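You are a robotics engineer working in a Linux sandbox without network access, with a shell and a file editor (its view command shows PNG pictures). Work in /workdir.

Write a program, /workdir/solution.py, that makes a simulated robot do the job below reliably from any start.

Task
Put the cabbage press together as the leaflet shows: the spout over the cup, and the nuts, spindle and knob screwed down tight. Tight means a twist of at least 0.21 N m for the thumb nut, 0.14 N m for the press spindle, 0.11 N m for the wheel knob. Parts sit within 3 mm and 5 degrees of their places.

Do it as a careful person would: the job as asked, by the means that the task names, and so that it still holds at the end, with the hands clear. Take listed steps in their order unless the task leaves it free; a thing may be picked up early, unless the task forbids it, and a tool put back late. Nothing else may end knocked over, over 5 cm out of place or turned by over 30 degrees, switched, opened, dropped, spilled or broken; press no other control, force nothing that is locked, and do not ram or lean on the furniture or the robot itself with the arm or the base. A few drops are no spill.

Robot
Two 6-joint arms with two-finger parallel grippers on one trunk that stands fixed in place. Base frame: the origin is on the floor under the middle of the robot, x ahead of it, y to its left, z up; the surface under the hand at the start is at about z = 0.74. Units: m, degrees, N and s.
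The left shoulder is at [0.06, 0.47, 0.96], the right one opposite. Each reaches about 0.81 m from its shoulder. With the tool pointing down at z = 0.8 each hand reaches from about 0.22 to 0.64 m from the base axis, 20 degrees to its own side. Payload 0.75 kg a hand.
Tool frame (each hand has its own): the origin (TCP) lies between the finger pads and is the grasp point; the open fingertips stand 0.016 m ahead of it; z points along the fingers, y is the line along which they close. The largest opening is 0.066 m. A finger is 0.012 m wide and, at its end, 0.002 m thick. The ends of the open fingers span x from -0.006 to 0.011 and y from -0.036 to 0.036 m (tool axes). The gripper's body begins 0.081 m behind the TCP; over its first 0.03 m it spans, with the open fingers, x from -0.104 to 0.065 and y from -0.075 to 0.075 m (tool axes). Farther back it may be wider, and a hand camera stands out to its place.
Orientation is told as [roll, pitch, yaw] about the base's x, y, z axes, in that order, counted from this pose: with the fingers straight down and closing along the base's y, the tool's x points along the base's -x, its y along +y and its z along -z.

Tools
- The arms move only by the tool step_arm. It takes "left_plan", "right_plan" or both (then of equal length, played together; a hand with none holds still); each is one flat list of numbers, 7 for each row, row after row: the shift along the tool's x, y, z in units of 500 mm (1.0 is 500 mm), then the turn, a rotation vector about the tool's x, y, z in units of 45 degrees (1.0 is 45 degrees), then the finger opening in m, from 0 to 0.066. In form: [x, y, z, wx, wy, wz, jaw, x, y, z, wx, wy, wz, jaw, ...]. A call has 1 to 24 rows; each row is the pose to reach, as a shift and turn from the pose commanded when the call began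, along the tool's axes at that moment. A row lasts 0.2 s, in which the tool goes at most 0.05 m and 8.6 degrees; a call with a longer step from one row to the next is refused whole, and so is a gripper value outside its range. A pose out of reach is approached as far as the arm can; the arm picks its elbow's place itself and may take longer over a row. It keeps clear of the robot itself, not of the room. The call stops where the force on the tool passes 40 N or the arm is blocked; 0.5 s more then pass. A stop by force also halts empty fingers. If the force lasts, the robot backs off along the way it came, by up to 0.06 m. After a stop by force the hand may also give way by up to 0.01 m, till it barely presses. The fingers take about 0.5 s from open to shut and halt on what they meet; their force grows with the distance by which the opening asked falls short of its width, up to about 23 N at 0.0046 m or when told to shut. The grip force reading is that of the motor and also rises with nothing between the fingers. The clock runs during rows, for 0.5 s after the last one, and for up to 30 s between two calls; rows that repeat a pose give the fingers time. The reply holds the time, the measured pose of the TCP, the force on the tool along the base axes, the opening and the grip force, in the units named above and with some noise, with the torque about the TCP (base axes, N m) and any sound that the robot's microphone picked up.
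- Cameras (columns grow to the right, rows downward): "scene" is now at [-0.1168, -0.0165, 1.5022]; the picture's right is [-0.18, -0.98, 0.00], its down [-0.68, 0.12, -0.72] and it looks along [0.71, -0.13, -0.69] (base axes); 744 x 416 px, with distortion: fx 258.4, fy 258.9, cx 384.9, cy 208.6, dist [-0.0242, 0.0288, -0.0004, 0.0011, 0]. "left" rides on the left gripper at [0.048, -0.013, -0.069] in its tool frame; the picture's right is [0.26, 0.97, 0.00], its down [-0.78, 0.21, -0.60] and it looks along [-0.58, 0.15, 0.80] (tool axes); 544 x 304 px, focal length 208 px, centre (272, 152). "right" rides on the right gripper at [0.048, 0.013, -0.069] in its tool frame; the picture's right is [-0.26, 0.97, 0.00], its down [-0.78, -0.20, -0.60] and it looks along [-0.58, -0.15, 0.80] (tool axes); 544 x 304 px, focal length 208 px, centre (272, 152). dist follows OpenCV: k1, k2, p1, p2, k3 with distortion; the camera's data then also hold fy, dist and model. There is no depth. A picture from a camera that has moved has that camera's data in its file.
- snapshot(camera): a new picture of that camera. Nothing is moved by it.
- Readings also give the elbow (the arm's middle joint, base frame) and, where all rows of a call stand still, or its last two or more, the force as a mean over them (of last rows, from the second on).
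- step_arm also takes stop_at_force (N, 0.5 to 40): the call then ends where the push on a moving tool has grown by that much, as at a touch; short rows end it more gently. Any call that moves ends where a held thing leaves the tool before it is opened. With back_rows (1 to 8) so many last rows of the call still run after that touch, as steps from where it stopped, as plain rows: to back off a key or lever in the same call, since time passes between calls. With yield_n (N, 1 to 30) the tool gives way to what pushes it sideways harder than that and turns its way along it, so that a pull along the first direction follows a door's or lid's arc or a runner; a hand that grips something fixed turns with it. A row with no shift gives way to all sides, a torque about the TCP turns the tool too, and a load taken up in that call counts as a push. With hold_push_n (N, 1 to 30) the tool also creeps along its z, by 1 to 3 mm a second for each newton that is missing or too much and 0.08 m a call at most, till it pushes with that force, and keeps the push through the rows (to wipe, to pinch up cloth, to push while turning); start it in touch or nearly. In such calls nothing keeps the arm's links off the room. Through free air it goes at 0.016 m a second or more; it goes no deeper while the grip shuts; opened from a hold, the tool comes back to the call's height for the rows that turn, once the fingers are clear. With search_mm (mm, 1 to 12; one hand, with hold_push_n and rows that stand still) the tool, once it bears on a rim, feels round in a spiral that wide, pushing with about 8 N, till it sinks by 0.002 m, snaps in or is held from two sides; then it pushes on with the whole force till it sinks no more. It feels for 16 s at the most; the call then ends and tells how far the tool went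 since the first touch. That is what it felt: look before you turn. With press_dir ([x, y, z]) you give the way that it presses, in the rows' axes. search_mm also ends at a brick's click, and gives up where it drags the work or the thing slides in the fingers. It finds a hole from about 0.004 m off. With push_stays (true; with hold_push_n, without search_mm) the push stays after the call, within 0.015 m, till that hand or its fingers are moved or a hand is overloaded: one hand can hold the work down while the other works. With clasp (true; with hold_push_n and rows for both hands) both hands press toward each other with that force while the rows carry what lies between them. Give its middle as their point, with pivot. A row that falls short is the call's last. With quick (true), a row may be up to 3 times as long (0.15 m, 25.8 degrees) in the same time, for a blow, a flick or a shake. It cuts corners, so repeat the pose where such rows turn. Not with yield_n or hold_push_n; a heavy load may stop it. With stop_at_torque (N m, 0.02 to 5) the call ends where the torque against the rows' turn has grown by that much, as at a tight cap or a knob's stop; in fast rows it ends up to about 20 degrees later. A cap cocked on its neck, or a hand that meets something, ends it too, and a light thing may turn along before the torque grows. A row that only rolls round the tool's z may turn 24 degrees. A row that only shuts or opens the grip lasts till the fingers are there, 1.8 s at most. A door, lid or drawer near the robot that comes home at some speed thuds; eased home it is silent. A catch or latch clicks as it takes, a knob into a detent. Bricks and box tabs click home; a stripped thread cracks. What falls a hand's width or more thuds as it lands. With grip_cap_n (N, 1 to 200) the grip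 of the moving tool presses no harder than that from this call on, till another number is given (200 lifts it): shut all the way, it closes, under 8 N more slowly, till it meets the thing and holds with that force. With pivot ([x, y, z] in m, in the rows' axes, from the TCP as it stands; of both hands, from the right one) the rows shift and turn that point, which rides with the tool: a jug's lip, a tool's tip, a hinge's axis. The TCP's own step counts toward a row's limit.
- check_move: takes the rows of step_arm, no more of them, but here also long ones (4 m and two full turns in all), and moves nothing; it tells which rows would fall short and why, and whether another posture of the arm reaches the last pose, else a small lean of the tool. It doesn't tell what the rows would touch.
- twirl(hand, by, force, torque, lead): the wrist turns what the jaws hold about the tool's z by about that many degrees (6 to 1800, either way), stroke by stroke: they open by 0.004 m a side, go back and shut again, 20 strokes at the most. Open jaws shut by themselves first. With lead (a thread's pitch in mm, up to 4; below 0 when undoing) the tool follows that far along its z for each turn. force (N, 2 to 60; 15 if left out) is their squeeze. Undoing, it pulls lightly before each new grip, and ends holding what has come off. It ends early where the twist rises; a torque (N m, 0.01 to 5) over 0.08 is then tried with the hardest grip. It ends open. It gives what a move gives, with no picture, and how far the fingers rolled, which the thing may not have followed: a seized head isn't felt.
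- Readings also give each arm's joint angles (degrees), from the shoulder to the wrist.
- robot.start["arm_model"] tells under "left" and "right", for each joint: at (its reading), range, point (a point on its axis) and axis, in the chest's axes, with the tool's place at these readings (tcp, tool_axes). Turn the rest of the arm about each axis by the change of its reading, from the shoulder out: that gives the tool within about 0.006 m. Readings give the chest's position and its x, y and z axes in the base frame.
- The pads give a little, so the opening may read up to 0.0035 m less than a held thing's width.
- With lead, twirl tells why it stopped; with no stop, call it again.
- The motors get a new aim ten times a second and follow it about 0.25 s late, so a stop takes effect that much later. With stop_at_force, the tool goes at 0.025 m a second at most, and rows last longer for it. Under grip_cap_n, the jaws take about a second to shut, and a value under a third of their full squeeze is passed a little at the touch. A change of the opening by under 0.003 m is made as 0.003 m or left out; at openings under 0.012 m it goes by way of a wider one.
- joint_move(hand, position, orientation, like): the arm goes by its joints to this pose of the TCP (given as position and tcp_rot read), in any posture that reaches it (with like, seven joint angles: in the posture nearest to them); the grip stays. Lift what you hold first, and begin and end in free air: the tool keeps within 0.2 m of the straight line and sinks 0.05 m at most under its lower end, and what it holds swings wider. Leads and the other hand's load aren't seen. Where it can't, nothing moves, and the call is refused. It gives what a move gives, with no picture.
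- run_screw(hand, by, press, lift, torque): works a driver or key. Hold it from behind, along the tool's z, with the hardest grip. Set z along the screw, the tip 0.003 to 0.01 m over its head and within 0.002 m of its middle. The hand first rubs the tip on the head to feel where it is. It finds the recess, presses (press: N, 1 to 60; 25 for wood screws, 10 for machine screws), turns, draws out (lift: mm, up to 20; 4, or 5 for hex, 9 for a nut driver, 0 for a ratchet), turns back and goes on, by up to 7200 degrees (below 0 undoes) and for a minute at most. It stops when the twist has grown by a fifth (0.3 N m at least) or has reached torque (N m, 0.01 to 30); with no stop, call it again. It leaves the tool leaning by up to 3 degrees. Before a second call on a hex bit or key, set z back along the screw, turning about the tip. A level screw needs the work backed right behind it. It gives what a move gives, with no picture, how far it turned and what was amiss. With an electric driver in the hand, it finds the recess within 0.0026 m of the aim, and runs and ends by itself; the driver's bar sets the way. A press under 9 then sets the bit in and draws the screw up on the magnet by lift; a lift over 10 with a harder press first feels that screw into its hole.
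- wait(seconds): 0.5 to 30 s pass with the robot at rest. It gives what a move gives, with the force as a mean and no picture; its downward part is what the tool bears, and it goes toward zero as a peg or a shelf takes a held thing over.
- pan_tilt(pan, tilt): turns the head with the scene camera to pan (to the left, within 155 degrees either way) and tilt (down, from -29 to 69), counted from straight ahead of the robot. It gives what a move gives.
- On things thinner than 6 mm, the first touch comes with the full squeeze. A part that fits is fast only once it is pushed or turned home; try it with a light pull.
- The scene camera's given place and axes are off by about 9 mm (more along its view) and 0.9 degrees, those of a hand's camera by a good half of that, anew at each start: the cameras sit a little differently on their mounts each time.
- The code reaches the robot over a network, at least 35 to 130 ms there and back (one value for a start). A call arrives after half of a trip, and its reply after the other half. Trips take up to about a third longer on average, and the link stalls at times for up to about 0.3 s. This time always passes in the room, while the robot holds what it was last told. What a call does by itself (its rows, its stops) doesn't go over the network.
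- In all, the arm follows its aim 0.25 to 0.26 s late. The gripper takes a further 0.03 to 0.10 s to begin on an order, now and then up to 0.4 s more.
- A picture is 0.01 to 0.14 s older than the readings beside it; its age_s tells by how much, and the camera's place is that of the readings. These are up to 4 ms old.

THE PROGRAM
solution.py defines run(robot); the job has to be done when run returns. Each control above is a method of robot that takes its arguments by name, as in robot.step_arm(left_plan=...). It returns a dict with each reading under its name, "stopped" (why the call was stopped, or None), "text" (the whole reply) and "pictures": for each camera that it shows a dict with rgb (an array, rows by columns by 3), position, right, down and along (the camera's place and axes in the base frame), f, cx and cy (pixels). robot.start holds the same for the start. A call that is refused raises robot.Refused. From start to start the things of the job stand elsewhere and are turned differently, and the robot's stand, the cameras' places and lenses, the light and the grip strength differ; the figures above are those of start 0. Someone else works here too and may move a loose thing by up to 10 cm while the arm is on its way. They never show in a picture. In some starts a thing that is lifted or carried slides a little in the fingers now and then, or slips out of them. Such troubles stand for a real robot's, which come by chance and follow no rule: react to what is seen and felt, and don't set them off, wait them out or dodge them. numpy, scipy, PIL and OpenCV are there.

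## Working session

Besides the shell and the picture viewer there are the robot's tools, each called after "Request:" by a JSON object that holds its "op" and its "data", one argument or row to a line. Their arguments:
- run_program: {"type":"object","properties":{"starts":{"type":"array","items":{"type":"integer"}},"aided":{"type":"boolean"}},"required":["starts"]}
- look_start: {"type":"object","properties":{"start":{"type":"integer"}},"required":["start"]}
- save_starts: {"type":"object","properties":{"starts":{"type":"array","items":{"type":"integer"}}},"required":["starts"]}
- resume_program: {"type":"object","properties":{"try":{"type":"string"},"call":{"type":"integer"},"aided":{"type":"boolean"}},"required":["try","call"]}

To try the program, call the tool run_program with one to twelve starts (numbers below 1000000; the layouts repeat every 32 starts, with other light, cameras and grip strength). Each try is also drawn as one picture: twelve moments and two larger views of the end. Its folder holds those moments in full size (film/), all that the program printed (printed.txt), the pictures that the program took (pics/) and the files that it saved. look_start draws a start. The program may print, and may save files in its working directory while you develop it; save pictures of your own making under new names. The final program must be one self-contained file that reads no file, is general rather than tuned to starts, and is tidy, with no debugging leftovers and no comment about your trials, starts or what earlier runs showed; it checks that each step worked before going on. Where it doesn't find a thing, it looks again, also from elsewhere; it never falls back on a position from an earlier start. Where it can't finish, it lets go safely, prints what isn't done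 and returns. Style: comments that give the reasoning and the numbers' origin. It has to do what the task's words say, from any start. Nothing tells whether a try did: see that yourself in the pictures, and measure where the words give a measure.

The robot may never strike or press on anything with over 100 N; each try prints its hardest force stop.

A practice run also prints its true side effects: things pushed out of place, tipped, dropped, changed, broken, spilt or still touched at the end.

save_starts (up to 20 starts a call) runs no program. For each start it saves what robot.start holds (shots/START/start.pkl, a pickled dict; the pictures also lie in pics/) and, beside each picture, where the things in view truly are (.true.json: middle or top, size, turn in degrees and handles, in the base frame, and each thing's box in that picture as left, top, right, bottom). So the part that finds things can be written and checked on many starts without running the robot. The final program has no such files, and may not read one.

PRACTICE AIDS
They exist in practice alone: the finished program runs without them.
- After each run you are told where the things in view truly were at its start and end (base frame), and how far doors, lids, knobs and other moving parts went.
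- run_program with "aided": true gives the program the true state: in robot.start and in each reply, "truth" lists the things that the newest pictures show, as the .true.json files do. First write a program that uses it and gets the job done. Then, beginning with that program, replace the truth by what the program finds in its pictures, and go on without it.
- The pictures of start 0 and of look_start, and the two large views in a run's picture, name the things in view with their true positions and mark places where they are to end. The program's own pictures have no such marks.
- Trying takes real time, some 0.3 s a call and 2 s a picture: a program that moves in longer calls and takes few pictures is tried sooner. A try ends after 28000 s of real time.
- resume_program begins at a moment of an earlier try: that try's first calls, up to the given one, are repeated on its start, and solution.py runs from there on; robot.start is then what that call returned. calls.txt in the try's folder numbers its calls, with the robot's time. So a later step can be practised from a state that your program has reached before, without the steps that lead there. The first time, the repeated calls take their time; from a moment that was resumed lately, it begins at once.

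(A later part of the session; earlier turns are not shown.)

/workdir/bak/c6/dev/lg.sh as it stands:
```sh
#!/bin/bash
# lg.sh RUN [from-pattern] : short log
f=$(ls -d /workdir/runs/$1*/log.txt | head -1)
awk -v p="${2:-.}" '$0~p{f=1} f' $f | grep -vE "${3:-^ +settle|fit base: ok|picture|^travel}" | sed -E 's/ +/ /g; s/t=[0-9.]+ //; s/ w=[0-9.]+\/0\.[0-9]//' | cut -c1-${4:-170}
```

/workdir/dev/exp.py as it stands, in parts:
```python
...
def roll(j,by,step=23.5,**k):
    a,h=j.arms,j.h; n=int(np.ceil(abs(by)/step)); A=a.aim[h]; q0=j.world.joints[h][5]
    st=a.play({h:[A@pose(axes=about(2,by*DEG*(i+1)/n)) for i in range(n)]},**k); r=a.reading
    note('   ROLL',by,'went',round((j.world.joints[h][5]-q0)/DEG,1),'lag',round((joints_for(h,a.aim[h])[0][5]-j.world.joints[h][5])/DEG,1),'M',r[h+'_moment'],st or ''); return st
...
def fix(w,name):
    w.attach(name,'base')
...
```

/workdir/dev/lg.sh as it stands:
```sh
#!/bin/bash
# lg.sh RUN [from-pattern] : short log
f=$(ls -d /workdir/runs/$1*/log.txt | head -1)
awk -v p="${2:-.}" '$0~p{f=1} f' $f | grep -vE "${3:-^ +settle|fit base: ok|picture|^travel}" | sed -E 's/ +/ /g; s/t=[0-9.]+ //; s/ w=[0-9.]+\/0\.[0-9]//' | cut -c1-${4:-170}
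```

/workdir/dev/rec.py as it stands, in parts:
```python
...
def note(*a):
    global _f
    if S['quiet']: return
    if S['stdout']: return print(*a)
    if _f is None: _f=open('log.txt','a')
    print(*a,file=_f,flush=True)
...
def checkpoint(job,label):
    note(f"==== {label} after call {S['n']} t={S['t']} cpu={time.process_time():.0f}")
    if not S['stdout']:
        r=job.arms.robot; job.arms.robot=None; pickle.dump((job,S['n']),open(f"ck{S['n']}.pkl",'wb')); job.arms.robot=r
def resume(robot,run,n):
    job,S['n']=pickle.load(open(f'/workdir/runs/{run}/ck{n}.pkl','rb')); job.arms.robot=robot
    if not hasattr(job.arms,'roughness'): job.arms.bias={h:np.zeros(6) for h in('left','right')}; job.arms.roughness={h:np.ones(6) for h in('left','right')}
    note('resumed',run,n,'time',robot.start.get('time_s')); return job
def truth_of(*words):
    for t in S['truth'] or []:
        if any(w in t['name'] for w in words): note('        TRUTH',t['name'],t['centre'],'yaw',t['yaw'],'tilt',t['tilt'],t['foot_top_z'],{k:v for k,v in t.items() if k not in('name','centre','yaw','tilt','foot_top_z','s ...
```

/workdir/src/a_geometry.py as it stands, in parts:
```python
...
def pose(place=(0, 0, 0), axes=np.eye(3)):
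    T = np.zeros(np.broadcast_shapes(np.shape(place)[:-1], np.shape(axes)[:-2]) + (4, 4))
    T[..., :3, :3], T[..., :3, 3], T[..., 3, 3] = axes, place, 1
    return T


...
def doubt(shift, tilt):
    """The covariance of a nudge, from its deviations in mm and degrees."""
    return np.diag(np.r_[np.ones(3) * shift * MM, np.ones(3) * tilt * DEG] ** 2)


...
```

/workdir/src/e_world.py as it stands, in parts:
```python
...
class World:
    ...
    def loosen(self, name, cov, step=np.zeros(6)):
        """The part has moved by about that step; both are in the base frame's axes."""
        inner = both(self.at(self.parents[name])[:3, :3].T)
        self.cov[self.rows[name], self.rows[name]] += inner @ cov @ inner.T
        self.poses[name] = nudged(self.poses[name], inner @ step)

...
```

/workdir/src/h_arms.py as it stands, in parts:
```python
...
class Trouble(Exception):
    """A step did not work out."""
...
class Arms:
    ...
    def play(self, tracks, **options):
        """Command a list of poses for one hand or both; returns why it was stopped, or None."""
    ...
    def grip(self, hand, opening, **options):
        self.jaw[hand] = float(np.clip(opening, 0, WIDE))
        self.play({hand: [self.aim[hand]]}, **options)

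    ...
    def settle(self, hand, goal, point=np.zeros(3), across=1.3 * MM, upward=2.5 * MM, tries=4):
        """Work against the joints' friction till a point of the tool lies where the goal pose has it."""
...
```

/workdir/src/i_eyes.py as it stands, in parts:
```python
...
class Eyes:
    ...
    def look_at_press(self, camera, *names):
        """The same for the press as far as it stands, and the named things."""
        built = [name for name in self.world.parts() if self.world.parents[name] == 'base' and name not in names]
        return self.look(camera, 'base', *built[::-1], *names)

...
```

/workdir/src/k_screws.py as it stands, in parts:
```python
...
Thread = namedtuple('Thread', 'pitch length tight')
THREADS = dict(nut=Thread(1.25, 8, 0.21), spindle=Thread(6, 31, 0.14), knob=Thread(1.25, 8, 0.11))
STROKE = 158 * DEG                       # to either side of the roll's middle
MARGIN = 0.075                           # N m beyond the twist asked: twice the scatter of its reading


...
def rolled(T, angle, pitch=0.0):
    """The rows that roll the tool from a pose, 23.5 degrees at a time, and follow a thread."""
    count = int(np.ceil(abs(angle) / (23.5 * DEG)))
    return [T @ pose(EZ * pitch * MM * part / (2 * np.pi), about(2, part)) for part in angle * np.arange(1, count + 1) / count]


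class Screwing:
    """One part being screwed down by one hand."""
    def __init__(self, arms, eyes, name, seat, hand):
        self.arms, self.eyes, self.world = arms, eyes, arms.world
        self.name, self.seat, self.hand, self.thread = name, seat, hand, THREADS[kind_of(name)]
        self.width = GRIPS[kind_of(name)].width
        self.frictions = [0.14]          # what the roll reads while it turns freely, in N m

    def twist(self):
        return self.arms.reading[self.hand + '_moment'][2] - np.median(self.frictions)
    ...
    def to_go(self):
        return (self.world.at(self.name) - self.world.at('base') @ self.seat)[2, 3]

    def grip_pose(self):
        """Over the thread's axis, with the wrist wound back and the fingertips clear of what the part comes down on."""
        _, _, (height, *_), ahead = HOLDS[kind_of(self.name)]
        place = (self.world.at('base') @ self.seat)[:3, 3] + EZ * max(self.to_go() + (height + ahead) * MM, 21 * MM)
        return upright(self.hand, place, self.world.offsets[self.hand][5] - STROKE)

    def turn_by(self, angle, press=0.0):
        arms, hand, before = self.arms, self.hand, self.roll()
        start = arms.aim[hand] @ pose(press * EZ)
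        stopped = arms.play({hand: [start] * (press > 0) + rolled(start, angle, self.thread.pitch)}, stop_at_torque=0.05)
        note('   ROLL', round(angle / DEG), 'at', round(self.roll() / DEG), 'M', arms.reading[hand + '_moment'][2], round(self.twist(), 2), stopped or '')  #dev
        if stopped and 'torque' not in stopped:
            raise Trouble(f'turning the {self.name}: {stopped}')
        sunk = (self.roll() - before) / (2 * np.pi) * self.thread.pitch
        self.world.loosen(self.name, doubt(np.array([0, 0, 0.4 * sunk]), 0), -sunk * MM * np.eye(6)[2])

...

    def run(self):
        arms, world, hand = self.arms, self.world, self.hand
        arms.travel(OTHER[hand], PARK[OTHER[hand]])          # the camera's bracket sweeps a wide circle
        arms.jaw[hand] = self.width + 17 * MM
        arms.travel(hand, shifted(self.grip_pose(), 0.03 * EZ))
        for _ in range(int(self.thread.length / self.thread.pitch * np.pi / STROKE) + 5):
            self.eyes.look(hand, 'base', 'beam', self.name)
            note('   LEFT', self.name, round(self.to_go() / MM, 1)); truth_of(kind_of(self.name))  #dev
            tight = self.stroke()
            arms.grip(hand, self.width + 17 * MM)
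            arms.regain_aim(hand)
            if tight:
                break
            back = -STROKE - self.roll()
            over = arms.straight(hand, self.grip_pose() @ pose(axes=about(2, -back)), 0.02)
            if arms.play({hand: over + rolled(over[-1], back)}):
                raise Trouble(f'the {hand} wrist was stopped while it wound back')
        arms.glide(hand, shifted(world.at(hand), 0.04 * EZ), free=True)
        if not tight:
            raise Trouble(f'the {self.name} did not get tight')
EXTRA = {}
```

```bash
cd /workdir; dev/lg.sh 049 . 'fit (base|cup|pan|basket|plunger|sleeve|nut|beam)|picture' | head -50; sed -i "s/    note('resumed'/    job.__dict__.pop('hands',None)\n    note('resumed'/" dev/rec.py
```

```text
resumed 045_start7 532 time 817.3
 fit spindle: out of sight
 fit wheel: ok q=0.87 n=276 sur=10 step=[ 0.1 0.1 0.4 -0. -0.6 0.2]
 AT wheel [-0.6 0.3 31.8] lean [-0.3 -0.1]
 fit spindle: out of sight
 fit wheel: ok q=0.86 n=276 sur=6 step=[ 0.1 0.1 0.3 -0. -0.5 0.2]
 AT wheel [-0.6 0.3 31.8] lean [-0.4 -0.1]
 settle right [ 0.6 -0.3 -0.8] 0.1 [0. 0. 0. 0. 0.] [1. 1. 1. 1. 1.]
 #535 R n=4 p=[406.6 116. 955.6] F=[0.0, -0.6, 5.5] w=7.0/33.3 
 DOWN wheel [-0.3 1.3 25.3] wanted 22.0
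 #536 R n=13 p=[406.7 115.2 943.9] F=[-3.6, -5.6, -1.0] w=7.0/32.5 
 DOWN wheel [-0.4 0.2 13. ] wanted 22.0
 fit spindle: ok q=0.83 n=23 sur=1 step=[ 0.1 0.3 0.2 -0.2 0.1 0.1]
 fit wheel: ok q=0.85 n=277 sur=5 step=[ 0.2 0.1 0.8 -0.2 -0.9 0.1]
 AT wheel [-0.3 0. 13.7] lean [-0.3 1.2]
 TRUTH hand wheel [0.445, 0.11, 0.936] yaw 105.0 tilt 1 [0.928, 0.944] 
 #538 R n=2 p=[407.8 114.2 934.8] F=[13.2, 19.0, -1.1] w=7.0/33.7 
 #539 R n=3 p=[407.2 114.3 931. ] F=[-9.3, -12.1, 3.5] w=7.0/33.1 
 DOWN wheel [ 0.1 -0.5 0.9] wanted 0.0
 fit spindle: ok q=0.91 n=31 sur=0 step=[-0. -0. 0.3 0. 0.1 0. ]
 fit wheel: ok q=0.86 n=270 sur=1 step=[ 0.1 0. 0.2 -0.1 -0.5 0. ]
 AT wheel [ 0.2 -0.3 1.2] lean [-0.8 0.1]
 TRUTH hand wheel [0.445, 0.11, 0.924] yaw 105.0 tilt 1 [0.916, 0.932] 
 #541 R n=1 p=[407.1 114.4 931.1] F=[-0.6, -0.5, -2.5] w=7.0/32.8 
 #542 R n=1 p=[407.2 114.3 931.2] F=[-1.1, -3.0, -2.5] 
 #543 R n=4 p=[404.2 100.6 966.8] F=[11.8, 16.4, 0.3] 
 fit spindle: ok q=0.88 n=25 sur=1 step=[ 0.1 -0.1 0.1 0.1 0.1 -0. ]
 fit wheel: ok q=0.89 n=270 sur=0 step=[ 0.2 0.1 -0.3 -0.1 0.4 -0.4]
 AT wheel [ 0.6 -0.2 0.8] lean [-0.4 0.1]
 TRUTH hand wheel [0.445, 0.11, 0.924] yaw 105.0 tilt 0 [0.917, 0.931] 
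==== wheel after call 544 cpu=3
```

Request:
{"op": "resume_program", "data": {
  "try": "045_start7",
  "call": 532,
  "aided": true
}}

```text
start 7: the program ran to its end; ended at 885 s after 46 calls; force stops 0; side effects: none; picture: runs/050_start7/film.png
truly, at the start (base frame, m): juice cup middle [0.356, 0.288, 0.753], turned 63.0 degrees; juice pan middle [0.335, 0.474, 0.755], turned -17.0 degrees; slatted press basket middle [0.497, 0.325, 0.771], turned 174.0 degrees; press plunger middle [0.276, -0.071, 0.772], turned -90.0 degrees; column sleeve middle [0.506, -0.073, 0.812], turned -83.0 degrees; column sleeve middle [0.513, -0.128, 0.812], turned -83.0 degrees; cross beam middle [0.367, -0.142, 0.748], turned -93.0 degrees; hand wheel middle [0.269, -0.186, 0.747], turned -107.0 degrees; thumb nut middle [0.559, 0.132, 0.747], turned 41.0 degrees; thumb nut middle [0.244, 0.024, 0.747], turned -93.0 degrees; press spindle middle [0.593, -0.195, 0.753], turned 23.0 degrees; wheel knob middle [0.266, 0.339, 0.751], turned 47.0 degrees; press base middle [0.419, 0.11, 0.823], turned -90.0 degrees; peg board middle [0.514, -0.133, 0.758], turned -83.0 degrees; press leaflet middle [0.706, 0.134, 0.873], turned -91.0 degrees; red dip pot middle [0.52, 0.57, 0.762], turned -90.0 degrees
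truly, at the end (base frame, m): juice cup middle [0.368, 0.11, 0.767], turned 45.0 degrees; juice pan middle [0.435, 0.11, 0.795], turned -90.0 degrees; slatted press basket middle [0.445, 0.11, 0.821], turned 91.0 degrees; press plunger middle [0.446, 0.108, 0.827], turned -60.0 degrees; column sleeve middle [0.445, 0.195, 0.814], turned -147.0 degrees; column sleeve middle [0.445, 0.025, 0.814], turned -45.0 degrees; cross beam middle [0.446, 0.11, 0.883], turned -90.0 degrees; hand wheel middle [0.446, 0.11, 0.924], turned 104.0 degrees; thumb nut middle [0.559, 0.132, 0.747], turned 41.0 degrees; thumb nut middle [0.445, 0.195, 0.898], turned -150.0 degrees; press spindle middle [0.446, 0.11, 0.902], turned 35.0 degrees; wheel knob middle [0.446, 0.11, 0.95], turned 150.0 degrees; press base middle [0.419, 0.11, 0.823], turned -90.0 degrees; press leaflet middle [0.706, 0.134, 0.873], turned -91.0 degrees; peg board middle [0.511, -0.132, 0.758], turned -82.0 degrees
```

```bash
cd /workdir; dev/lg.sh 050 '==== wheel' 'fit (base|cup|pan|basket|plunger|sleeve|nut|beam|spindle|wheel)|^travel' | head -80
```

```text
==== wheel after call 547 cpu=4
MOVE knob left 0.3378138024043657
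 #548 L n=14 p=[272.2 337. 799.1] F=[1.3, -0.3, 3.6] 
 #549 picture left
 fit knob: ok q=0.89 n=61 sur=2 step=[ 0.2 0.7 0.8 0. 0. -0. ]
 settle left [ -1.7 1.2 -19.6] 0.3 [-0.1 0.1 -0. 0.2 0. ] [1.1 1.1 1. 1.2 1. ]
 #550 L n=2 p=[270. 338.1 779.3] F=[1.1, -0.1, 3.1] 
 settle left [ 0.4 -0.3 -0.5] 0.4 [ 0.1 0.1 0. -0.1 -0.1] [0.9 1.1 1. 1. 1.2]
 #551 picture left
 fit knob: ok q=0.89 n=71 sur=5 step=[-0.1 0.4 1.1 -0. 0. 0. ]
 settle left [ -1.2 0.9 -19.4] 0.4 [ 0.1 0.1 0. -0.1 -0.1] [0.9 1.1 1. 1. 1.2]
 #552 L n=2 p=[268.8 339.3 758.7] F=[1.0, -1.8, 3.1] 
 settle left [ 0.1 -0.6 0.3] 0.4 [ 0.1 0.1 -0. -0.3 -0. ] [1. 1.1 1. 1.2 1. ]
 #553 picture left
 fit knob: ok q=0.90 n=85 sur=5 step=[-0.1 0.5 0.9 -0. -0.1 0. ]
 #554 L n=1 p=[267.9 339.1 757.6] F=[-3.2, 1.8, 5.6] w=23.8/32.8 
 #555 L n=4 p=[266.7 339.7 797. ] F=[-1.4, -0.2, -5.5] w=23.8/32.6 
 #556 picture left
 fit knob: ok q=0.82 n=72 sur=1 step=[-0.7 0.2 0.4 0.1 0.3 0. ]
 #557 R n=24 p=[ 360. -320.5 1065.7] F=[7.3, 4.2, 4.2] 
 #558 R n=5 p=[ 290.5 -399.5 1061.8] F=[5.4, 2.3, 4.6] 
 #559 L n=24 p=[424.2 159.6 982.9] F=[-8.4, 6.9, -2.4] w=23.8/33.5 
 #560 L n=6 p=[449.1 112.7 985. ] F=[-10.2, 9.8, -3.7] w=23.8/33.2 
 #561 R n=14 p=[ 407.8 47.9 1029.9] F=[-7.5, -11.6, -3.2] 
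 #562 picture left
 fit knob: ok q=0.61 n=71 sur=0 step=[ 0. 0. 0.2 0.1 0. -0. ]
 #563 picture right
 fit knob: ok q=0.90 n=38 sur=4 step=[-0.1 0.1 -1. 0.1 -0.2 0. ]
 AT knob [ 0.4 0.3 29.6] lean [ 0. -0.2]
 settle left [ -0.4 -0.3 -13.6] 0.5 [ 0. -0. 0.1 -0.2 -0.1] [1.1 1. 0.8 0.9 0.8]
 #564 L n=2 p=[449.1 112. 971.2] F=[11.5, -9.4, 0.8] w=23.8/33.0 
 settle left [-0.4 -0.2 0.3] 0.4 [ 0. -0.1 0.1 -0.2 -0.1] [1.1 1. 0.8 0.9 0.6]
 #565 picture left
 fit knob: ok q=0.68 n=71 sur=0 step=[-0. 0. 0.2 0.1 0. -0. ]
 #566 picture right
 fit knob: ok q=0.80 n=39 sur=0 step=[-0. -0. -0.1 -0.1 0. -0. ]
 AT knob [ 0.5 0.1 15.9] lean [-0.3 -0.2]
 settle left [-0.5 -0.1 -6.9] 0.4 [ 0. -0.1 0.1 -0.2 -0.1] [1.1 1. 0.8 0.9 0.6]
 #567 L n=1 p=[448.1 111.5 965.9] F=[7.5, -6.3, 2.5] w=23.8/33.4 
 settle left [ 0.7 0.5 -1.3] 0.7 [ 0. -0.1 0.1 -0.2 -0.1] [1.1 1. 0.8 1. 0.7]
 TRUTH wheel knob [0.445, 0.111, 0.964] yaw 151.0 tilt 0 [0.953, 0.976] 
==== knob over after call 567 cpu=6
 #568 L n=5 p=[449.7 110.6 957.3] F=[-3.0, 4.5, 9.1] w=23.8/33.0 
 DOWN knob [ 0.8 -1.2 1.7] wanted -4.0
 #569 L n=13 p=[449.8 110.5 957.2] F=[2.2, -1.9, 9.7] w=23.8/33.1 
 DOWN knob [ 0.9 -1.4 1.7] wanted -4.0
 #570 L n=13 p=[449.9 110.6 957.2] F=[-4.7, 4.0, 4.1] w=23.8/32.5 
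 DOWN knob [ 0.8 -1.3 1.7] wanted -4.0
 #571 L n=13 p=[450. 110.6 957.1] F=[3.6, -3.9, 10.5] w=23.8/32.8 
 #572 picture left
 fit knob: ok q=0.63 n=73 sur=1 step=[-0.1 -0.2 0.6 0.2 0.1 -0. ]
 #573 picture right
 fit knob: ok q=0.83 n=39 sur=2 step=[-0.1 -0. -0.6 0.1 -0.2 0. ]
 AT knob [ 0.6 -1.4 1.7] lean [ 1. -0.1]
 TRUTH wheel knob [0.446, 0.11, 0.95] yaw 150.0 tilt 0 [0.938, 0.961] 
 #574 L n=1 p=[449.8 110.5 957.1] F=[7.9, -7.4, 3.0] w=23.8/33.4 
 #575 L n=1 p=[450.5 110.2 957.2] F=[8.0, -6.8, 1.1] 
 #576 L n=4 p=[451.9 113.7 997. ] F=[0.2, 0.3, -3.7] 
 #577 picture left
 fit knob: ok q=0.49 n=61 sur=0 step=[ 0.2 0.3 0.6 0.2 -0.2 -0. ]
 #578 picture right
 fit knob: ok q=0.81 n=55 sur=2 step=[-0.2 0.2 -0.8 -0.3 -0.5 0. ]
 AT knob [ 0.6 -1. 1.4] lean [0.3 0.1]
 TRUTH wheel knob [0.446, 0.11, 0.95] yaw 150.0 tilt 0 [0.938, 0.961] 
==== knob on after call 578 cpu=7
```

```bash
cd /workdir; cat > solution.py <<'E'
import sys; sys.path.insert(0,'/workdir/dev')
from exp import *
import k_screws
def run(robot):
    j=resume(robot,'050_start7',578); w=j.world; a=j.arms; e=j.eyes
    fix(w,'knob'); k_screws.EXTRA['knob']=0.3
    Screwing(a,e,'knob',pose((0,0,.190)),'left').run(); e.look_at_press('left','knob'); truth_of('knob','wheel','spindle','base'); checkpoint(j,'knob tight')
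E
```

```text
(no output)
```

Request:
{"op": "resume_program", "data": {
  "try": "050_start7",
  "call": 578,
  "aided": true
}}

```text
start 7: the program ran to its end; ended at 1017 s after 75 calls; force stops 0; side effects: none; picture: runs/051_start7/film.png
truly, at the start (base frame, m): juice cup middle [0.356, 0.288, 0.753], turned 63.0 degrees; juice pan middle [0.335, 0.474, 0.755], turned -17.0 degrees; slatted press basket middle [0.497, 0.325, 0.771], turned 174.0 degrees; press plunger middle [0.276, -0.071, 0.772], turned -90.0 degrees; column sleeve middle [0.506, -0.073, 0.812], turned -83.0 degrees; column sleeve middle [0.513, -0.128, 0.812], turned -83.0 degrees; cross beam middle [0.367, -0.142, 0.748], turned -93.0 degrees; hand wheel middle [0.269, -0.186, 0.747], turned -107.0 degrees; thumb nut middle [0.559, 0.132, 0.747], turned 41.0 degrees; thumb nut middle [0.244, 0.024, 0.747], turned -93.0 degrees; press spindle middle [0.593, -0.195, 0.753], turned 23.0 degrees; wheel knob middle [0.266, 0.339, 0.751], turned 47.0 degrees; press base middle [0.419, 0.11, 0.823], turned -90.0 degrees; peg board middle [0.514, -0.133, 0.758], turned -83.0 degrees; press leaflet middle [0.706, 0.134, 0.873], turned -91.0 degrees; red dip pot middle [0.52, 0.57, 0.762], turned -90.0 degrees
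truly, at the end (base frame, m): juice cup middle [0.368, 0.11, 0.767], turned 45.0 degrees; juice pan middle [0.435, 0.11, 0.795], turned -90.0 degrees; slatted press basket middle [0.445, 0.11, 0.821], turned 91.0 degrees; press plunger middle [0.446, 0.108, 0.827], turned -60.0 degrees; column sleeve middle [0.445, 0.195, 0.814], turned -147.0 degrees; column sleeve middle [0.445, 0.025, 0.814], turned -45.0 degrees; cross beam middle [0.445, 0.11, 0.883], turned -90.0 degrees; hand wheel middle [0.445, 0.11, 0.924], turned 104.0 degrees; thumb nut middle [0.445, 0.195, 0.898], turned -150.0 degrees; press spindle middle [0.445, 0.11, 0.902], turned 35.0 degrees; wheel knob middle [0.445, 0.11, 0.942], turned 132.0 degrees; press base middle [0.419, 0.11, 0.823], turned -90.0 degrees; press leaflet middle [0.706, 0.134, 0.873], turned -91.0 degrees; peg board middle [0.511, -0.132, 0.758], turned -82.0 degrees
```

```bash
cd /workdir; dev/lg.sh 051 . 'fit (base|cup|pan|basket|plunger|sleeve|nut|beam|spindle|wheel)|^travel|picture|settle|#[0-9]+ .*stop_at' | head -120
```

```text
resumed 050_start7 578 time 885.1
 #579 R n=14 p=[ 289.2 -399.6 1060.5] F=[6.4, 3.0, 4.5] 
 #580 L n=6 p=[448.3 110.3 988.3] F=[-10.2, 11.6, -4.5] 
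 fit knob: ok q=0.67 n=69 sur=2 step=[ 0.3 -0.3 0.3 0.5 0. 0. ]
 LEFT knob 9.6
 TRUTH wheel knob [0.446, 0.11, 0.95] yaw 146.0 tilt 0 [0.938, 0.961] 
 #582 L n=3 p=[449.2 111.3 958.2] F=[-0.2, -0.1, 3.2] 
 #583 L n=1 p=[449.1 111.4 956.8] F=[-6.8, 6.3, 0.8] w=23.8/33.1 
 ROLL 316 at 157 M 0.11 -0.03 
 #585 L n=1 p=[449.5 111.5 954.6] F=[0.7, -1.5, 2.9] 
 #586 L n=15 p=[449.2 109.9 962.8] F=[4.3, -3.8, -2.5] 
 fit knob: ok q=0.72 n=88 sur=3 step=[ 0.5 -0.4 0.3 0.4 -0.3 0. ]
 LEFT knob 8.6
 TRUTH wheel knob [0.446, 0.11, 0.949] yaw -168.0 tilt 0 [0.937, 0.96] 
 #588 L n=1 p=[448. 111.3 956.6] F=[-8.0, 6.4, -1.6] 
 #589 L n=1 p=[448.7 111.5 956.4] F=[0.4, -0.6, 3.9] w=24.3/32.9 
 ROLL 316 at 157 M 0.17 0.05 
 #591 L n=1 p=[448.1 109.9 953.3] F=[2.9, -2.5, 3.1] 
 #592 L n=15 p=[450.1 112.1 958.8] F=[4.9, -3.5, -1.3] 
 fit knob: ok q=0.77 n=90 sur=3 step=[ 0.6 -0.4 0.4 0.3 -0.1 0. ]
 LEFT knob 7.7
 TRUTH wheel knob [0.446, 0.11, 0.948] yaw -124.0 tilt 0 [0.936, 0.959] 
 #594 L n=1 p=[449.3 110.9 957.6] F=[-0.9, 1.5, 1.3] 
 #595 L n=1 p=[448.5 111.7 955.5] F=[2.3, 0.1, 4.8] w=24.8/32.6 
 ROLL 316 at 157 M 0.16 0.02 
 #597 L n=1 p=[449.2 109.7 953.9] F=[2.6, -1.6, 3.1] 
 #598 L n=15 p=[448.9 111.5 956.9] F=[11.8, -11.2, 1.5] 
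 fit knob: ok q=0.77 n=90 sur=2 step=[ 0.4 -0.4 0.2 0.2 -0.1 0. ]
 LEFT knob 6.7
 TRUTH wheel knob [0.446, 0.11, 0.947] yaw -79.0 tilt 0 [0.935, 0.958] 
 #600 L n=1 p=[448.5 112.3 956.7] F=[-1.8, 1.6, -1.9] w=24.8/32.9 
 ROLL 315 at 157 M 0.16 0.01 
 #602 L n=1 p=[448.6 111.7 956.2] F=[6.9, -6.8, 1.4] 
 #603 L n=15 p=[449.9 109.4 954.2] F=[-0.2, 1.5, 0.6] 
 fit knob: ok q=0.75 n=92 sur=1 step=[ 0.3 -0.2 0. 0.2 -0. 0. ]
 LEFT knob 5.6
 TRUTH wheel knob [0.445, 0.11, 0.946] yaw -32.0 tilt 0 [0.934, 0.957] 
 #605 L n=1 p=[446.8 111.3 953.9] F=[3.0, -3.1, -3.6] 
 #606 L n=1 p=[448.7 111.6 955.8] F=[5.2, -3.8, -1.8] 
 #607 L n=1 p=[448.9 110.7 956. ] F=[7.5, -7.7, -0.5] w=24.0/32.7 
 ROLL 315 at 157 M 0.14 -0.02 
 #609 L n=1 p=[449.2 111.4 955. ] F=[-1.2, -0.1, -2.9] 
 #610 L n=15 p=[447. 111.2 946.9] F=[-2.1, 2.6, 0.5] 
 fit knob: ok q=0.76 n=98 sur=1 step=[ 0.2 -0.1 0.2 0.1 -0. 0. ]
 LEFT knob 4.6
 TRUTH wheel knob [0.445, 0.11, 0.945] yaw 14.0 tilt 0 [0.933, 0.956] 
 #612 L n=1 p=[448. 112.5 951.9] F=[2.0, -2.6, -2.6] 
 #613 L n=1 p=[449.9 109.9 954.7] F=[6.2, -5.7, 0.1] 
 #614 L n=1 p=[447.5 111.9 949.9] F=[-11.1, 10.2, -2.8] 
 #615 L n=1 p=[448.5 112.3 949.9] F=[0.2, -0.1, 2.7] w=24.5/33.5 
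 ROLL 316 at 157 M 0.16 0.01 
 #617 L n=1 p=[448.5 109.8 947.6] F=[2.9, -3.7, 3.4] 
 #618 L n=15 p=[450.2 110.4 957.4] F=[4.7, -5.5, -0.3] 
 fit knob: ok q=0.78 n=87 sur=1 step=[ 0.1 -0.3 -0.3 0.1 0. 0. ]
 LEFT knob 3.3
 TRUTH wheel knob [0.445, 0.11, 0.943] yaw 58.0 tilt 0 [0.932, 0.955] 
 #620 L n=1 p=[449.2 110.8 954. ] F=[-4.7, 6.4, 0.0] 
 #621 L n=1 p=[449.2 110.9 952.7] F=[2.7, -2.8, 6.2] w=25.0/33.0 
 ROLL 315 at 131 M -0.3 -0.46 stopped in row 15 (left hand): the torque grew by the amount asked; the commanded pose is now the measured one
 ROLL 27 at 143 M -0.33 -0.48 stopped in row 2 (left hand): the torque grew by the amount asked; the commanded pose is now the measured one
 ROLL 15 at 150 M -0.29 -0.43 stopped in row 1 (left hand): the torque grew by the amount asked; the commanded pose is now the measured one
 ROLL 8 at 152 M -0.28 -0.42 stopped in row 1 (left hand): the torque grew by the amount asked; the commanded pose is now the measured one
 ROLL 6 at 154 M -0.27 -0.41 stopped in row 1 (left hand): the torque grew by the amount asked; the commanded pose is now the measured one
 ROLL 4 at 155 M -0.26 -0.38 stopped in row 1 (left hand): the torque grew by the amount asked; the commanded pose is now the measured one
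 ROLL 3 at 156 M 0.02 -0.09 stopped in row 1 (left hand): the torque grew by the amount asked; the commanded pose is now the measured one
 ROLL 2 at 156 M -0.11 -0.18 stopped in row 1 (left hand): the torque grew by the amount asked; the commanded pose is now the measured one
 #630 L n=1 p=[450.4 110.4 951.6] F=[-4.4, 3.8, -1.2] 
 #631 joint_move L n=0 p=[451.2 109.5 950.9] F=[8.4, -8.1, 1.4] {'position': [0.451, 0.106, 0.963], 'like': [44.5, 38.2, 0.0, 53.9, -4.2, 88.2, -156.3], 'orientation': [-
 #632 L n=15 p=[448.7 112. 950.7] F=[8.2, -7.2, 0.8] 
 fit knob: ok q=0.77 n=91 sur=0 step=[-0. -0.1 -0.1 -0. 0. -0. ]
 LEFT knob 2.1
 TRUTH wheel knob [0.445, 0.11, 0.942] yaw 132.0 tilt 0 [0.931, 0.954] 
 #634 L n=1 p=[448.9 110.8 951.1] F=[3.5, -1.0, -0.1] w=24.8/33.1 
 ROLL 272 at -151 M -0.3 -0.32 stopped in row 3 (left hand): the torque grew by the amount asked; the commanded pose is now the measured one
 ROLL 265 at -140 M -0.33 -0.29 stopped in row 3 (left hand): the torque grew by the amount asked; the commanded pose is now the measured one
 ROLL 255 at -131 M -0.07 0.04 stopped in row 3 (left hand): the torque grew by the amount asked; the commanded pose is now the measured one
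 ROLL 246 at -115 M -0.15 -0.06 stopped in row 3 (left hand): the torque grew by the amount asked; the commanded pose is now the measured one
 ROLL 229 at 48 M -0.06 0.05 stopped in row 9 (left hand): the torque grew by the amount asked; the commanded pose is now the measured one
 ROLL 67 at 114 M 0.13 0.22 
 ROLL 3 at 117 M 0.1 0.19 
 ROLL 3 at 120 M 0.11 0.2 
 ROLL 3 at 122 M 0.11 0.2 
 ROLL 3 at 125 M 0.12 0.21 
 ROLL 3 at 129 M 0.11 0.2 
 ROLL 3 at 132 M 0.14 0.23 
 ROLL 3 at 134 M 0.14 0.23 
 ROLL 3 at 137 M 0.1 0.19 
 ROLL 3 at 140 M 0.12 0.21 
 #650 L n=1 p=[421.7 85.5 952.8] F=[-10.3, 6.8, -3.3] 
 #651 joint_move L n=0 p=[421.5 85.5 952.8] F=[-5.7, 5.8, -3.1] {'position': [0.422, 0.082, 0.964], 'like': [48.0, 37.4, 0.0, 55.2, -2.6, 87.7, -141.2], 'orientation': [-
 #652 L n=4 p=[422. 84.7 992.3] F=[-10.7, 11.7, -4.9] 
 fit knob: ok q=0.50 n=62 sur=2 step=[-0. 0.3 0.5 -0.1 0. -0. ]
 TRUTH hand wheel [0.445, 0.11, 0.924] yaw 104.0 tilt 0 [0.917, 0.931] 
 TRUTH press spindle [0.445, 0.11, 0.902] yaw 35.0 tilt 0 [0.861, 0.943] 
 TRUTH wheel knob [0.445, 0.11, 0.942] yaw 132.0 tilt 0 [0.931, 0.954] 
 TRUTH press base [0.419, 0.11, 0.823] yaw -90.0 tilt 0 [0.74, 0.907] 
==== knob tight after call 653 cpu=3
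```

```bash
cd /workdir; python3 - <<'E'
p='src/k_screws.py'; s=open(p).read()
a=s.index("    def turn_by("); b=s.index("    def run(self):")
s=s[:a]+'''    def turn_by(self, angle, press, **options):
        """Roll the wrist; True if the rising twist stopped it."""
        arms, hand, before = self.arms, self.hand, self.roll()
        start = arms.aim[hand] @ pose(press * EZ)
        stopped = arms.play({hand: [start] * (press > 0) + rolled(start, angle, self.thread.pitch)}, **options)
        note('   ROLL', round(angle / DEG), 'at', round(self.roll() / DEG), 'M', arms.reading[hand + '_moment'][2], round(self.twist(), 2), (stopped or '')[:60])  #dev
        if stopped and 'torque' not in stopped:
            raise Trouble(f'turning the {self.name}: {stopped}')
        sunk = (self.roll() - before) / (2 * np.pi) * self.thread.pitch
        self.world.loosen(self.name, doubt(np.array([0, 0, 0.4 * sunk]), 0), -sunk * MM * np.eye(6)[2])
        return bool(stopped)

    def stroke(self):
        """Grip and turn as far as the wrist goes; True once the part is tight."""
        arms, hand, wanted = self.arms, self.hand, self.thread.tight + MARGIN
        arms.settle(hand, self.grip_pose(), across=1.5 * MM, upward=2 * MM, tries=3)
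        arms.grip(hand, 0)
        if abs(self.world.opening[hand] - self.width) > 4 * MM:
            raise Trouble(f'the grip on the {self.name} is {self.world.opening[hand] / MM:.0f} mm wide')
        press, twist, loaded = 2 * MM, 0, 0      # a slight push keeps the part on its thread
        while self.roll() < STROKE - 2 * DEG:
            # A stop by torque may fail to come, and fingers that slip for long walk off the part. So the last
            # millimetres go in short steps, as do those after such a stop, with a reading at rest after each.
            free, room = (self.to_go() / MM - 1.5) / self.thread.pitch * 2 * np.pi, STROKE - self.roll()
            if free > 30 * DEG and twist < 0.07 and self.wary <= 0:
                self.wary = 3 * self.turn_by(min(free, room), press, stop_at_torque=0.05)
                press = 0
                if self.wary:
                    continue
            else:
                step = 20 if twist < 0.07 and self.wary < 3 else np.clip((wanted - twist) / 0.02, 3, 8)
                self.turn_by(min(step * DEG, room), press)
                self.wary -= 1
            press, twist = 0, self.twist()
            if abs(twist) < 0.07:
                self.frictions.append(arms.reading[hand + '_moment'][2])
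            loaded = loaded + 1 if twist > 0.07 else 0
            if twist >= wanted + EXTRA.get(self.name, 0):
                return True
            if loaded >= 10:
                return twist >= self.thread.tight
        return False

'''+s[b:]
s=s.replace("        self.frictions = [0.14]          # what the roll reads while it turns freely, in N m\n","        self.frictions = [0.14]          # what the roll reads while it turns freely, in N m\n        self.wary = 0                    # short steps still to be made after a stop by torque\n")
s=s.replace("knob=Thread(1.25, 8, 0.11)","knob=Thread(1.25, 7.5, 0.11)")
open(p,'w').write(s)
E
cat > solution.py <<'E'
import sys; sys.path.insert(0,'/workdir/dev')
from exp import *
import k_screws
def run(robot):
    j=resume(robot,'051_start7',653); w=j.world; a=j.arms; e=j.eyes
    k_screws.EXTRA['knob']=0.6
    Screwing(a,e,'knob',pose((0,0,.188)),'left').run(); e.look_at_press('left','knob'); truth_of('knob','wheel','spindle','base'); checkpoint(j,'knob tight')
E
```

```text
(no output)
```

Request:
{"op": "resume_program", "data": {
  "try": "051_start7",
  "call": 653,
  "aided": true
}}

```text
start 7: the program ran to its end; ended at 1069 s after 40 calls; force stops 0; side effects: none; picture: runs/052_start7/film.png
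truly, at the start (base frame, m): juice cup middle [0.356, 0.288, 0.753], turned 63.0 degrees; juice pan middle [0.335, 0.474, 0.755], turned -17.0 degrees; slatted press basket middle [0.497, 0.325, 0.771], turned 174.0 degrees; press plunger middle [0.276, -0.071, 0.772], turned -90.0 degrees; column sleeve middle [0.506, -0.073, 0.812], turned -83.0 degrees; column sleeve middle [0.513, -0.128, 0.812], turned -83.0 degrees; cross beam middle [0.367, -0.142, 0.748], turned -93.0 degrees; hand wheel middle [0.269, -0.186, 0.747], turned -107.0 degrees; thumb nut middle [0.559, 0.132, 0.747], turned 41.0 degrees; thumb nut middle [0.244, 0.024, 0.747], turned -93.0 degrees; press spindle middle [0.593, -0.195, 0.753], turned 23.0 degrees; wheel knob middle [0.266, 0.339, 0.751], turned 47.0 degrees; press base middle [0.419, 0.11, 0.823], turned -90.0 degrees; peg board middle [0.514, -0.133, 0.758], turned -83.0 degrees; press leaflet middle [0.706, 0.134, 0.873], turned -91.0 degrees; red dip pot middle [0.52, 0.57, 0.762], turned -90.0 degrees
truly, at the end (base frame, m): juice cup middle [0.368, 0.11, 0.767], turned 45.0 degrees; juice pan middle [0.435, 0.11, 0.795], turned -90.0 degrees; slatted press basket middle [0.445, 0.11, 0.821], turned 91.0 degrees; press plunger middle [0.446, 0.108, 0.827], turned -60.0 degrees; column sleeve middle [0.445, 0.195, 0.814], turned -148.0 degrees; column sleeve middle [0.445, 0.025, 0.814], turned -45.0 degrees; cross beam middle [0.445, 0.11, 0.883], turned -90.0 degrees; hand wheel middle [0.445, 0.11, 0.924], turned 104.0 degrees; thumb nut middle [0.559, 0.132, 0.747], turned 41.0 degrees; thumb nut middle [0.445, 0.195, 0.898], turned -149.0 degrees; press spindle middle [0.445, 0.11, 0.902], turned 35.0 degrees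; wheel knob middle [0.445, 0.11, 0.942], turned 131.0 degrees; press base middle [0.419, 0.11, 0.823], turned -90.0 degrees; press leaflet middle [0.706, 0.134, 0.873], turned -91.0 degrees; peg board middle [0.511, -0.132, 0.758], turned -82.0 degrees
```

```bash
cd /workdir; dev/lg.sh 052 . 'fit (base|cup|pan|basket|plunger|sleeve|nut|beam|spindle|wheel)|^travel|picture|settle|#[0-9]+ .*stop_at' | head -120
```

```text
resumed 051_start7 653 time 1017.0
 #654 R n=1 p=[ 289.2 -400.5 1059.8] F=[-5.7, -2.1, -4.2] 
 #655 L n=24 p=[430.2 92.4 988.9] F=[1.3, -0.5, -0.8] 
 #656 L n=24 p=[438.1 99.4 984. ] F=[9.2, -9.1, 2.9] 
 #657 L n=24 p=[446.1 107.3 981. ] F=[7.1, -8.0, 1.2] 
 #658 L n=6 p=[448. 110. 980.1] F=[0.8, -1.0, 0.8] 
 fit knob: ok q=0.70 n=71 sur=2 step=[-0. -0. 0.9 0. -0.1 0. ]
 LEFT knob 3.9
 TRUTH wheel knob [0.445, 0.11, 0.942] yaw 132.0 tilt 0 [0.931, 0.954] 
 #660 L n=3 p=[449.3 111.7 951.1] F=[11.6, -11.8, 1.0] 
 #661 L n=1 p=[448.6 111.5 951. ] F=[9.2, -9.1, 0.5] w=25.0/32.9 
 ROLL 316 at -155 M -0.25 -0.39 stopped in row 3 (left hand): the torque grew by the amount 
 #663 L n=1 p=[449. 111. 950.5] F=[-5.4, 5.4, -0.8] w=23.7/32.7 
 ROLL 8 at -148 M 0.28 0.14 
 #664 L n=1 p=[448.9 111.1 950.7] F=[1.8, -3.4, 1.2] w=23.7/33.1 
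 ROLL 3 at -146 M 0.34 0.2 
 #665 L n=1 p=[449. 111.1 950.7] F=[0.3, -0.3, 0.4] w=23.7/33.2 
 ROLL 3 at -142 M 0.29 0.15 
 #666 L n=1 p=[449. 111. 950.7] F=[2.1, -4.2, 0.7] w=23.8/33.3 
 ROLL 3 at -139 M 0.44 0.3 
 #667 L n=1 p=[449. 110.8 950.7] F=[-2.6, 0.0, -0.1] w=23.8/32.7 
 ROLL 3 at -137 M 0.64 0.5 
 #668 L n=1 p=[449. 110.3 950.9] F=[-0.3, -2.3, -0.6] w=24.2/33.3 
 ROLL 3 at -134 M 0.67 0.53 
 #669 L n=1 p=[448.9 109.6 950.8] F=[-6.5, 4.7, 0.5] w=24.3/33.6 
 ROLL 3 at -131 M 0.62 0.48 
 #670 L n=1 p=[448.6 109.1 950.6] F=[-0.9, -2.6, -0.3] w=24.5/33.0 
 ROLL 3 at -128 M 0.62 0.48 
 #671 L n=1 p=[448.5 108.4 950.7] F=[-5.4, 2.4, -0.4] w=24.6/33.0 
 ROLL 3 at -125 M 0.55 0.41 
 #672 L n=1 p=[448.2 107.7 950.7] F=[7.0, -9.0, 2.8] w=24.3/33.4 
 ROLL 3 at -121 M 0.22 0.08 
 #673 L n=1 p=[447.8 108.9 950.7] F=[2.4, -4.1, 0.7] 
 #674 joint_move L n=0 p=[448.2 108.6 950.5] F=[7.1, -7.4, 1.2] {'position': [0.448, 0.106, 0.962], 'like': [44.8, 37.4, 0.0, 55.5, -4.0, 86.9, 120.8], 'orientation': [-3
 #675 L n=3 p=[449.6 112.2 950.9] F=[-10.3, 9.6, -2.9] 
 fit knob: ok q=0.78 n=91 sur=0 step=[ 0. 0. 0.3 -0. -0. 0. ]
 LEFT knob 3.8
 TRUTH wheel knob [0.445, 0.11, 0.942] yaw 132.0 tilt 0 [0.931, 0.954] 
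 #677 L n=1 p=[449.5 112. 951.3] F=[-2.2, 2.2, -1.7] 
 #678 L n=1 p=[448.8 111.5 951.1] F=[4.6, -3.2, 2.6] w=25.0/33.1 
 ROLL 316 at -154 M -0.26 -0.4 stopped in row 3 (left hand): the torque grew by the amount 
 #680 L n=1 p=[449.2 110. 950.8] F=[1.5, -1.9, -0.4] w=23.8/32.6 
 ROLL 8 at -148 M 0.34 0.2 
 #681 L n=1 p=[449.1 110.1 950.8] F=[-6.1, 5.2, 0.5] w=23.8/33.0 
 ROLL 3 at -144 M 0.3 0.16 
 #682 L n=1 p=[449. 110.1 950.8] F=[-4.8, 2.8, 0.4] w=23.8/33.3 
 ROLL 3 at -141 M 0.27 0.13 
 #683 L n=1 p=[449. 110.4 950.8] F=[-4.7, 4.5, 0.0] w=23.8/33.0 
 ROLL 3 at -138 M 0.46 0.32 
 #684 L n=1 p=[449.1 110. 950.7] F=[3.6, -2.8, -0.1] w=23.8/33.0 
 ROLL 3 at -136 M 0.65 0.51 
 #685 L n=1 p=[449. 109.8 950.9] F=[-6.2, 4.2, -0.7] w=24.2/33.3 
 ROLL 3 at -133 M 0.62 0.48 
 #686 L n=1 p=[448.8 109.3 950.7] F=[4.7, -7.3, 1.9] w=24.3/33.2 
 ROLL 3 at -130 M 0.62 0.48 
 #687 L n=1 p=[448.5 108.8 950.6] F=[-0.8, -2.1, -0.3] w=24.5/33.8 
 ROLL 3 at -127 M 0.62 0.48 
 #688 L n=1 p=[448.6 107.9 950.9] F=[10.1, -11.9, 5.2] w=24.6/33.2 
 ROLL 3 at -124 M 0.53 0.39 
 #689 L n=1 p=[447.8 107.5 950.9] F=[-8.1, 6.3, -0.6] w=24.3/32.7 
 ROLL 3 at -120 M 0.29 0.15 
 #690 L n=1 p=[446.9 109.3 949.4] F=[-1.7, 0.6, -0.1] 
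 #691 joint_move L n=0 p=[446.7 109.6 949.4] F=[0.5, 0.7, -1.3] {'position': [0.446, 0.106, 0.961], 'like': [44.8, 37.7, 0.0, 55.3, -4.1, 87.4, 119.9], 'orientation': [-3
 #692 L n=4 p=[446. 110. 989.5] F=[-11.0, 11.7, -3.9] 
 fit knob: ok q=0.63 n=66 sur=1 step=[-0.1 0. 0.2 -0. -0.1 -0. ]
 TRUTH hand wheel [0.445, 0.11, 0.924] yaw 104.0 tilt 0 [0.917, 0.931] 
 TRUTH press spindle [0.445, 0.11, 0.902] yaw 35.0 tilt 0 [0.861, 0.943] 
 TRUTH wheel knob [0.445, 0.11, 0.942] yaw 131.0 tilt 0 [0.931, 0.954] 
 TRUTH press base [0.419, 0.11, 0.823] yaw -90.0 tilt 0 [0.74, 0.907] 
==== knob tight after call 693 cpu=2
```

```bash
cd /workdir; python3 - <<'E'
p='src/k_screws.py'; s=open(p).read()
s=s.replace("MARGIN = 0.075                           # N m beyond the twist asked: twice the scatter of its reading\n","")
s=s.replace("        arms, hand, wanted = self.arms, self.hand, self.thread.tight + MARGIN\n","        arms, hand = self.arms, self.hand\n        wanted = 1.6 * self.thread.tight + 0.06      # friction grows with the load, and the reading scatters\n")
s=s.replace("press, twist, loaded = 2 * MM, 0, 0      # a slight","press, twist, loaded = 2 * MM, 0, []     # a slight")
s=s.replace("""            loaded = loaded + 1 if twist > 0.07 else 0
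            if twist >= wanted + EXTRA.get(self.name, 0):
                return True
            if loaded >= 10:
                return twist >= self.thread.tight
""","""            loaded = loaded + [twist] if twist > 0.07 or loaded and max(loaded) > 0.2 else []
            if twist >= wanted:
                return True
            if len(loaded) >= 10 or loaded and twist < max(loaded) - 0.12:       # the fingers slip
                return max(loaded) >= self.thread.tight + 0.06
""").replace("EXTRA = {}\n","")
open(p,'w').write(s)
E
python3 dev/lay.py; cat dev/t4.py
```

```text
import sys; sys.path[:0]=['/workdir/dev','/workdir/src']
from rec import *
from i_eyes import *
from t2 import fill,merged
import lay
s=int(sys.argv[1]); st=pickle.load(open(f'/workdir/shots/{s}/start.pkl','rb')); w=World(st); fill(w,merged(lay.things(s)))
B=w.at('base'); P=lambda x,y,z,a=0: B@pose(np.array([x,y,z])*MM,turn(a*DEG*EZ))
al=range(0,360,15)
for n,ps,r0,r1,upr in [('cup',[P(-78,0,12.4,a) for a in al[:1]],.03,.03,0),('pan',[P(0,0,45.6,180)],.03,.03,0),('basket',[P(0,0,53.6)],.03,.04,0),('plunger',[P(0,0,58.9)],.03,.07,0),('sleeve 1',[P(0,85,12.4)],.04,.165,0),('sleeve 2',[P(0,-85,12.4)],.04,.165,0),('beam',[P(0,0,133.4,a) for a in(90,-90)],.03,.05,0)]:
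    if n not in('pan','beam'): ps=[ps[0]@pose(axes=turn(a*DEG*EZ)) for a in al]
    t=time.time(); m=best_move(Stop(w,n,w.at(n),r0),Stop(w,n,ps,r1))
    if m is None: print(n,'none'); w.poses[n]=ps[0]; continue
    T0,T1=w.at(n)@m.grip,m.goal@m.grip
    print(n,m.hand,round(m.cost,2),'tilt',np.degrees(np.arccos(-T0[2,2])).round(),(joints_for(m.hand,T0)[0]/DEG).round(),(joints_for(m.hand,T1)[0]/DEG).round(),round(time.time()-t,2))
    w.poses[n]=m.goal
```

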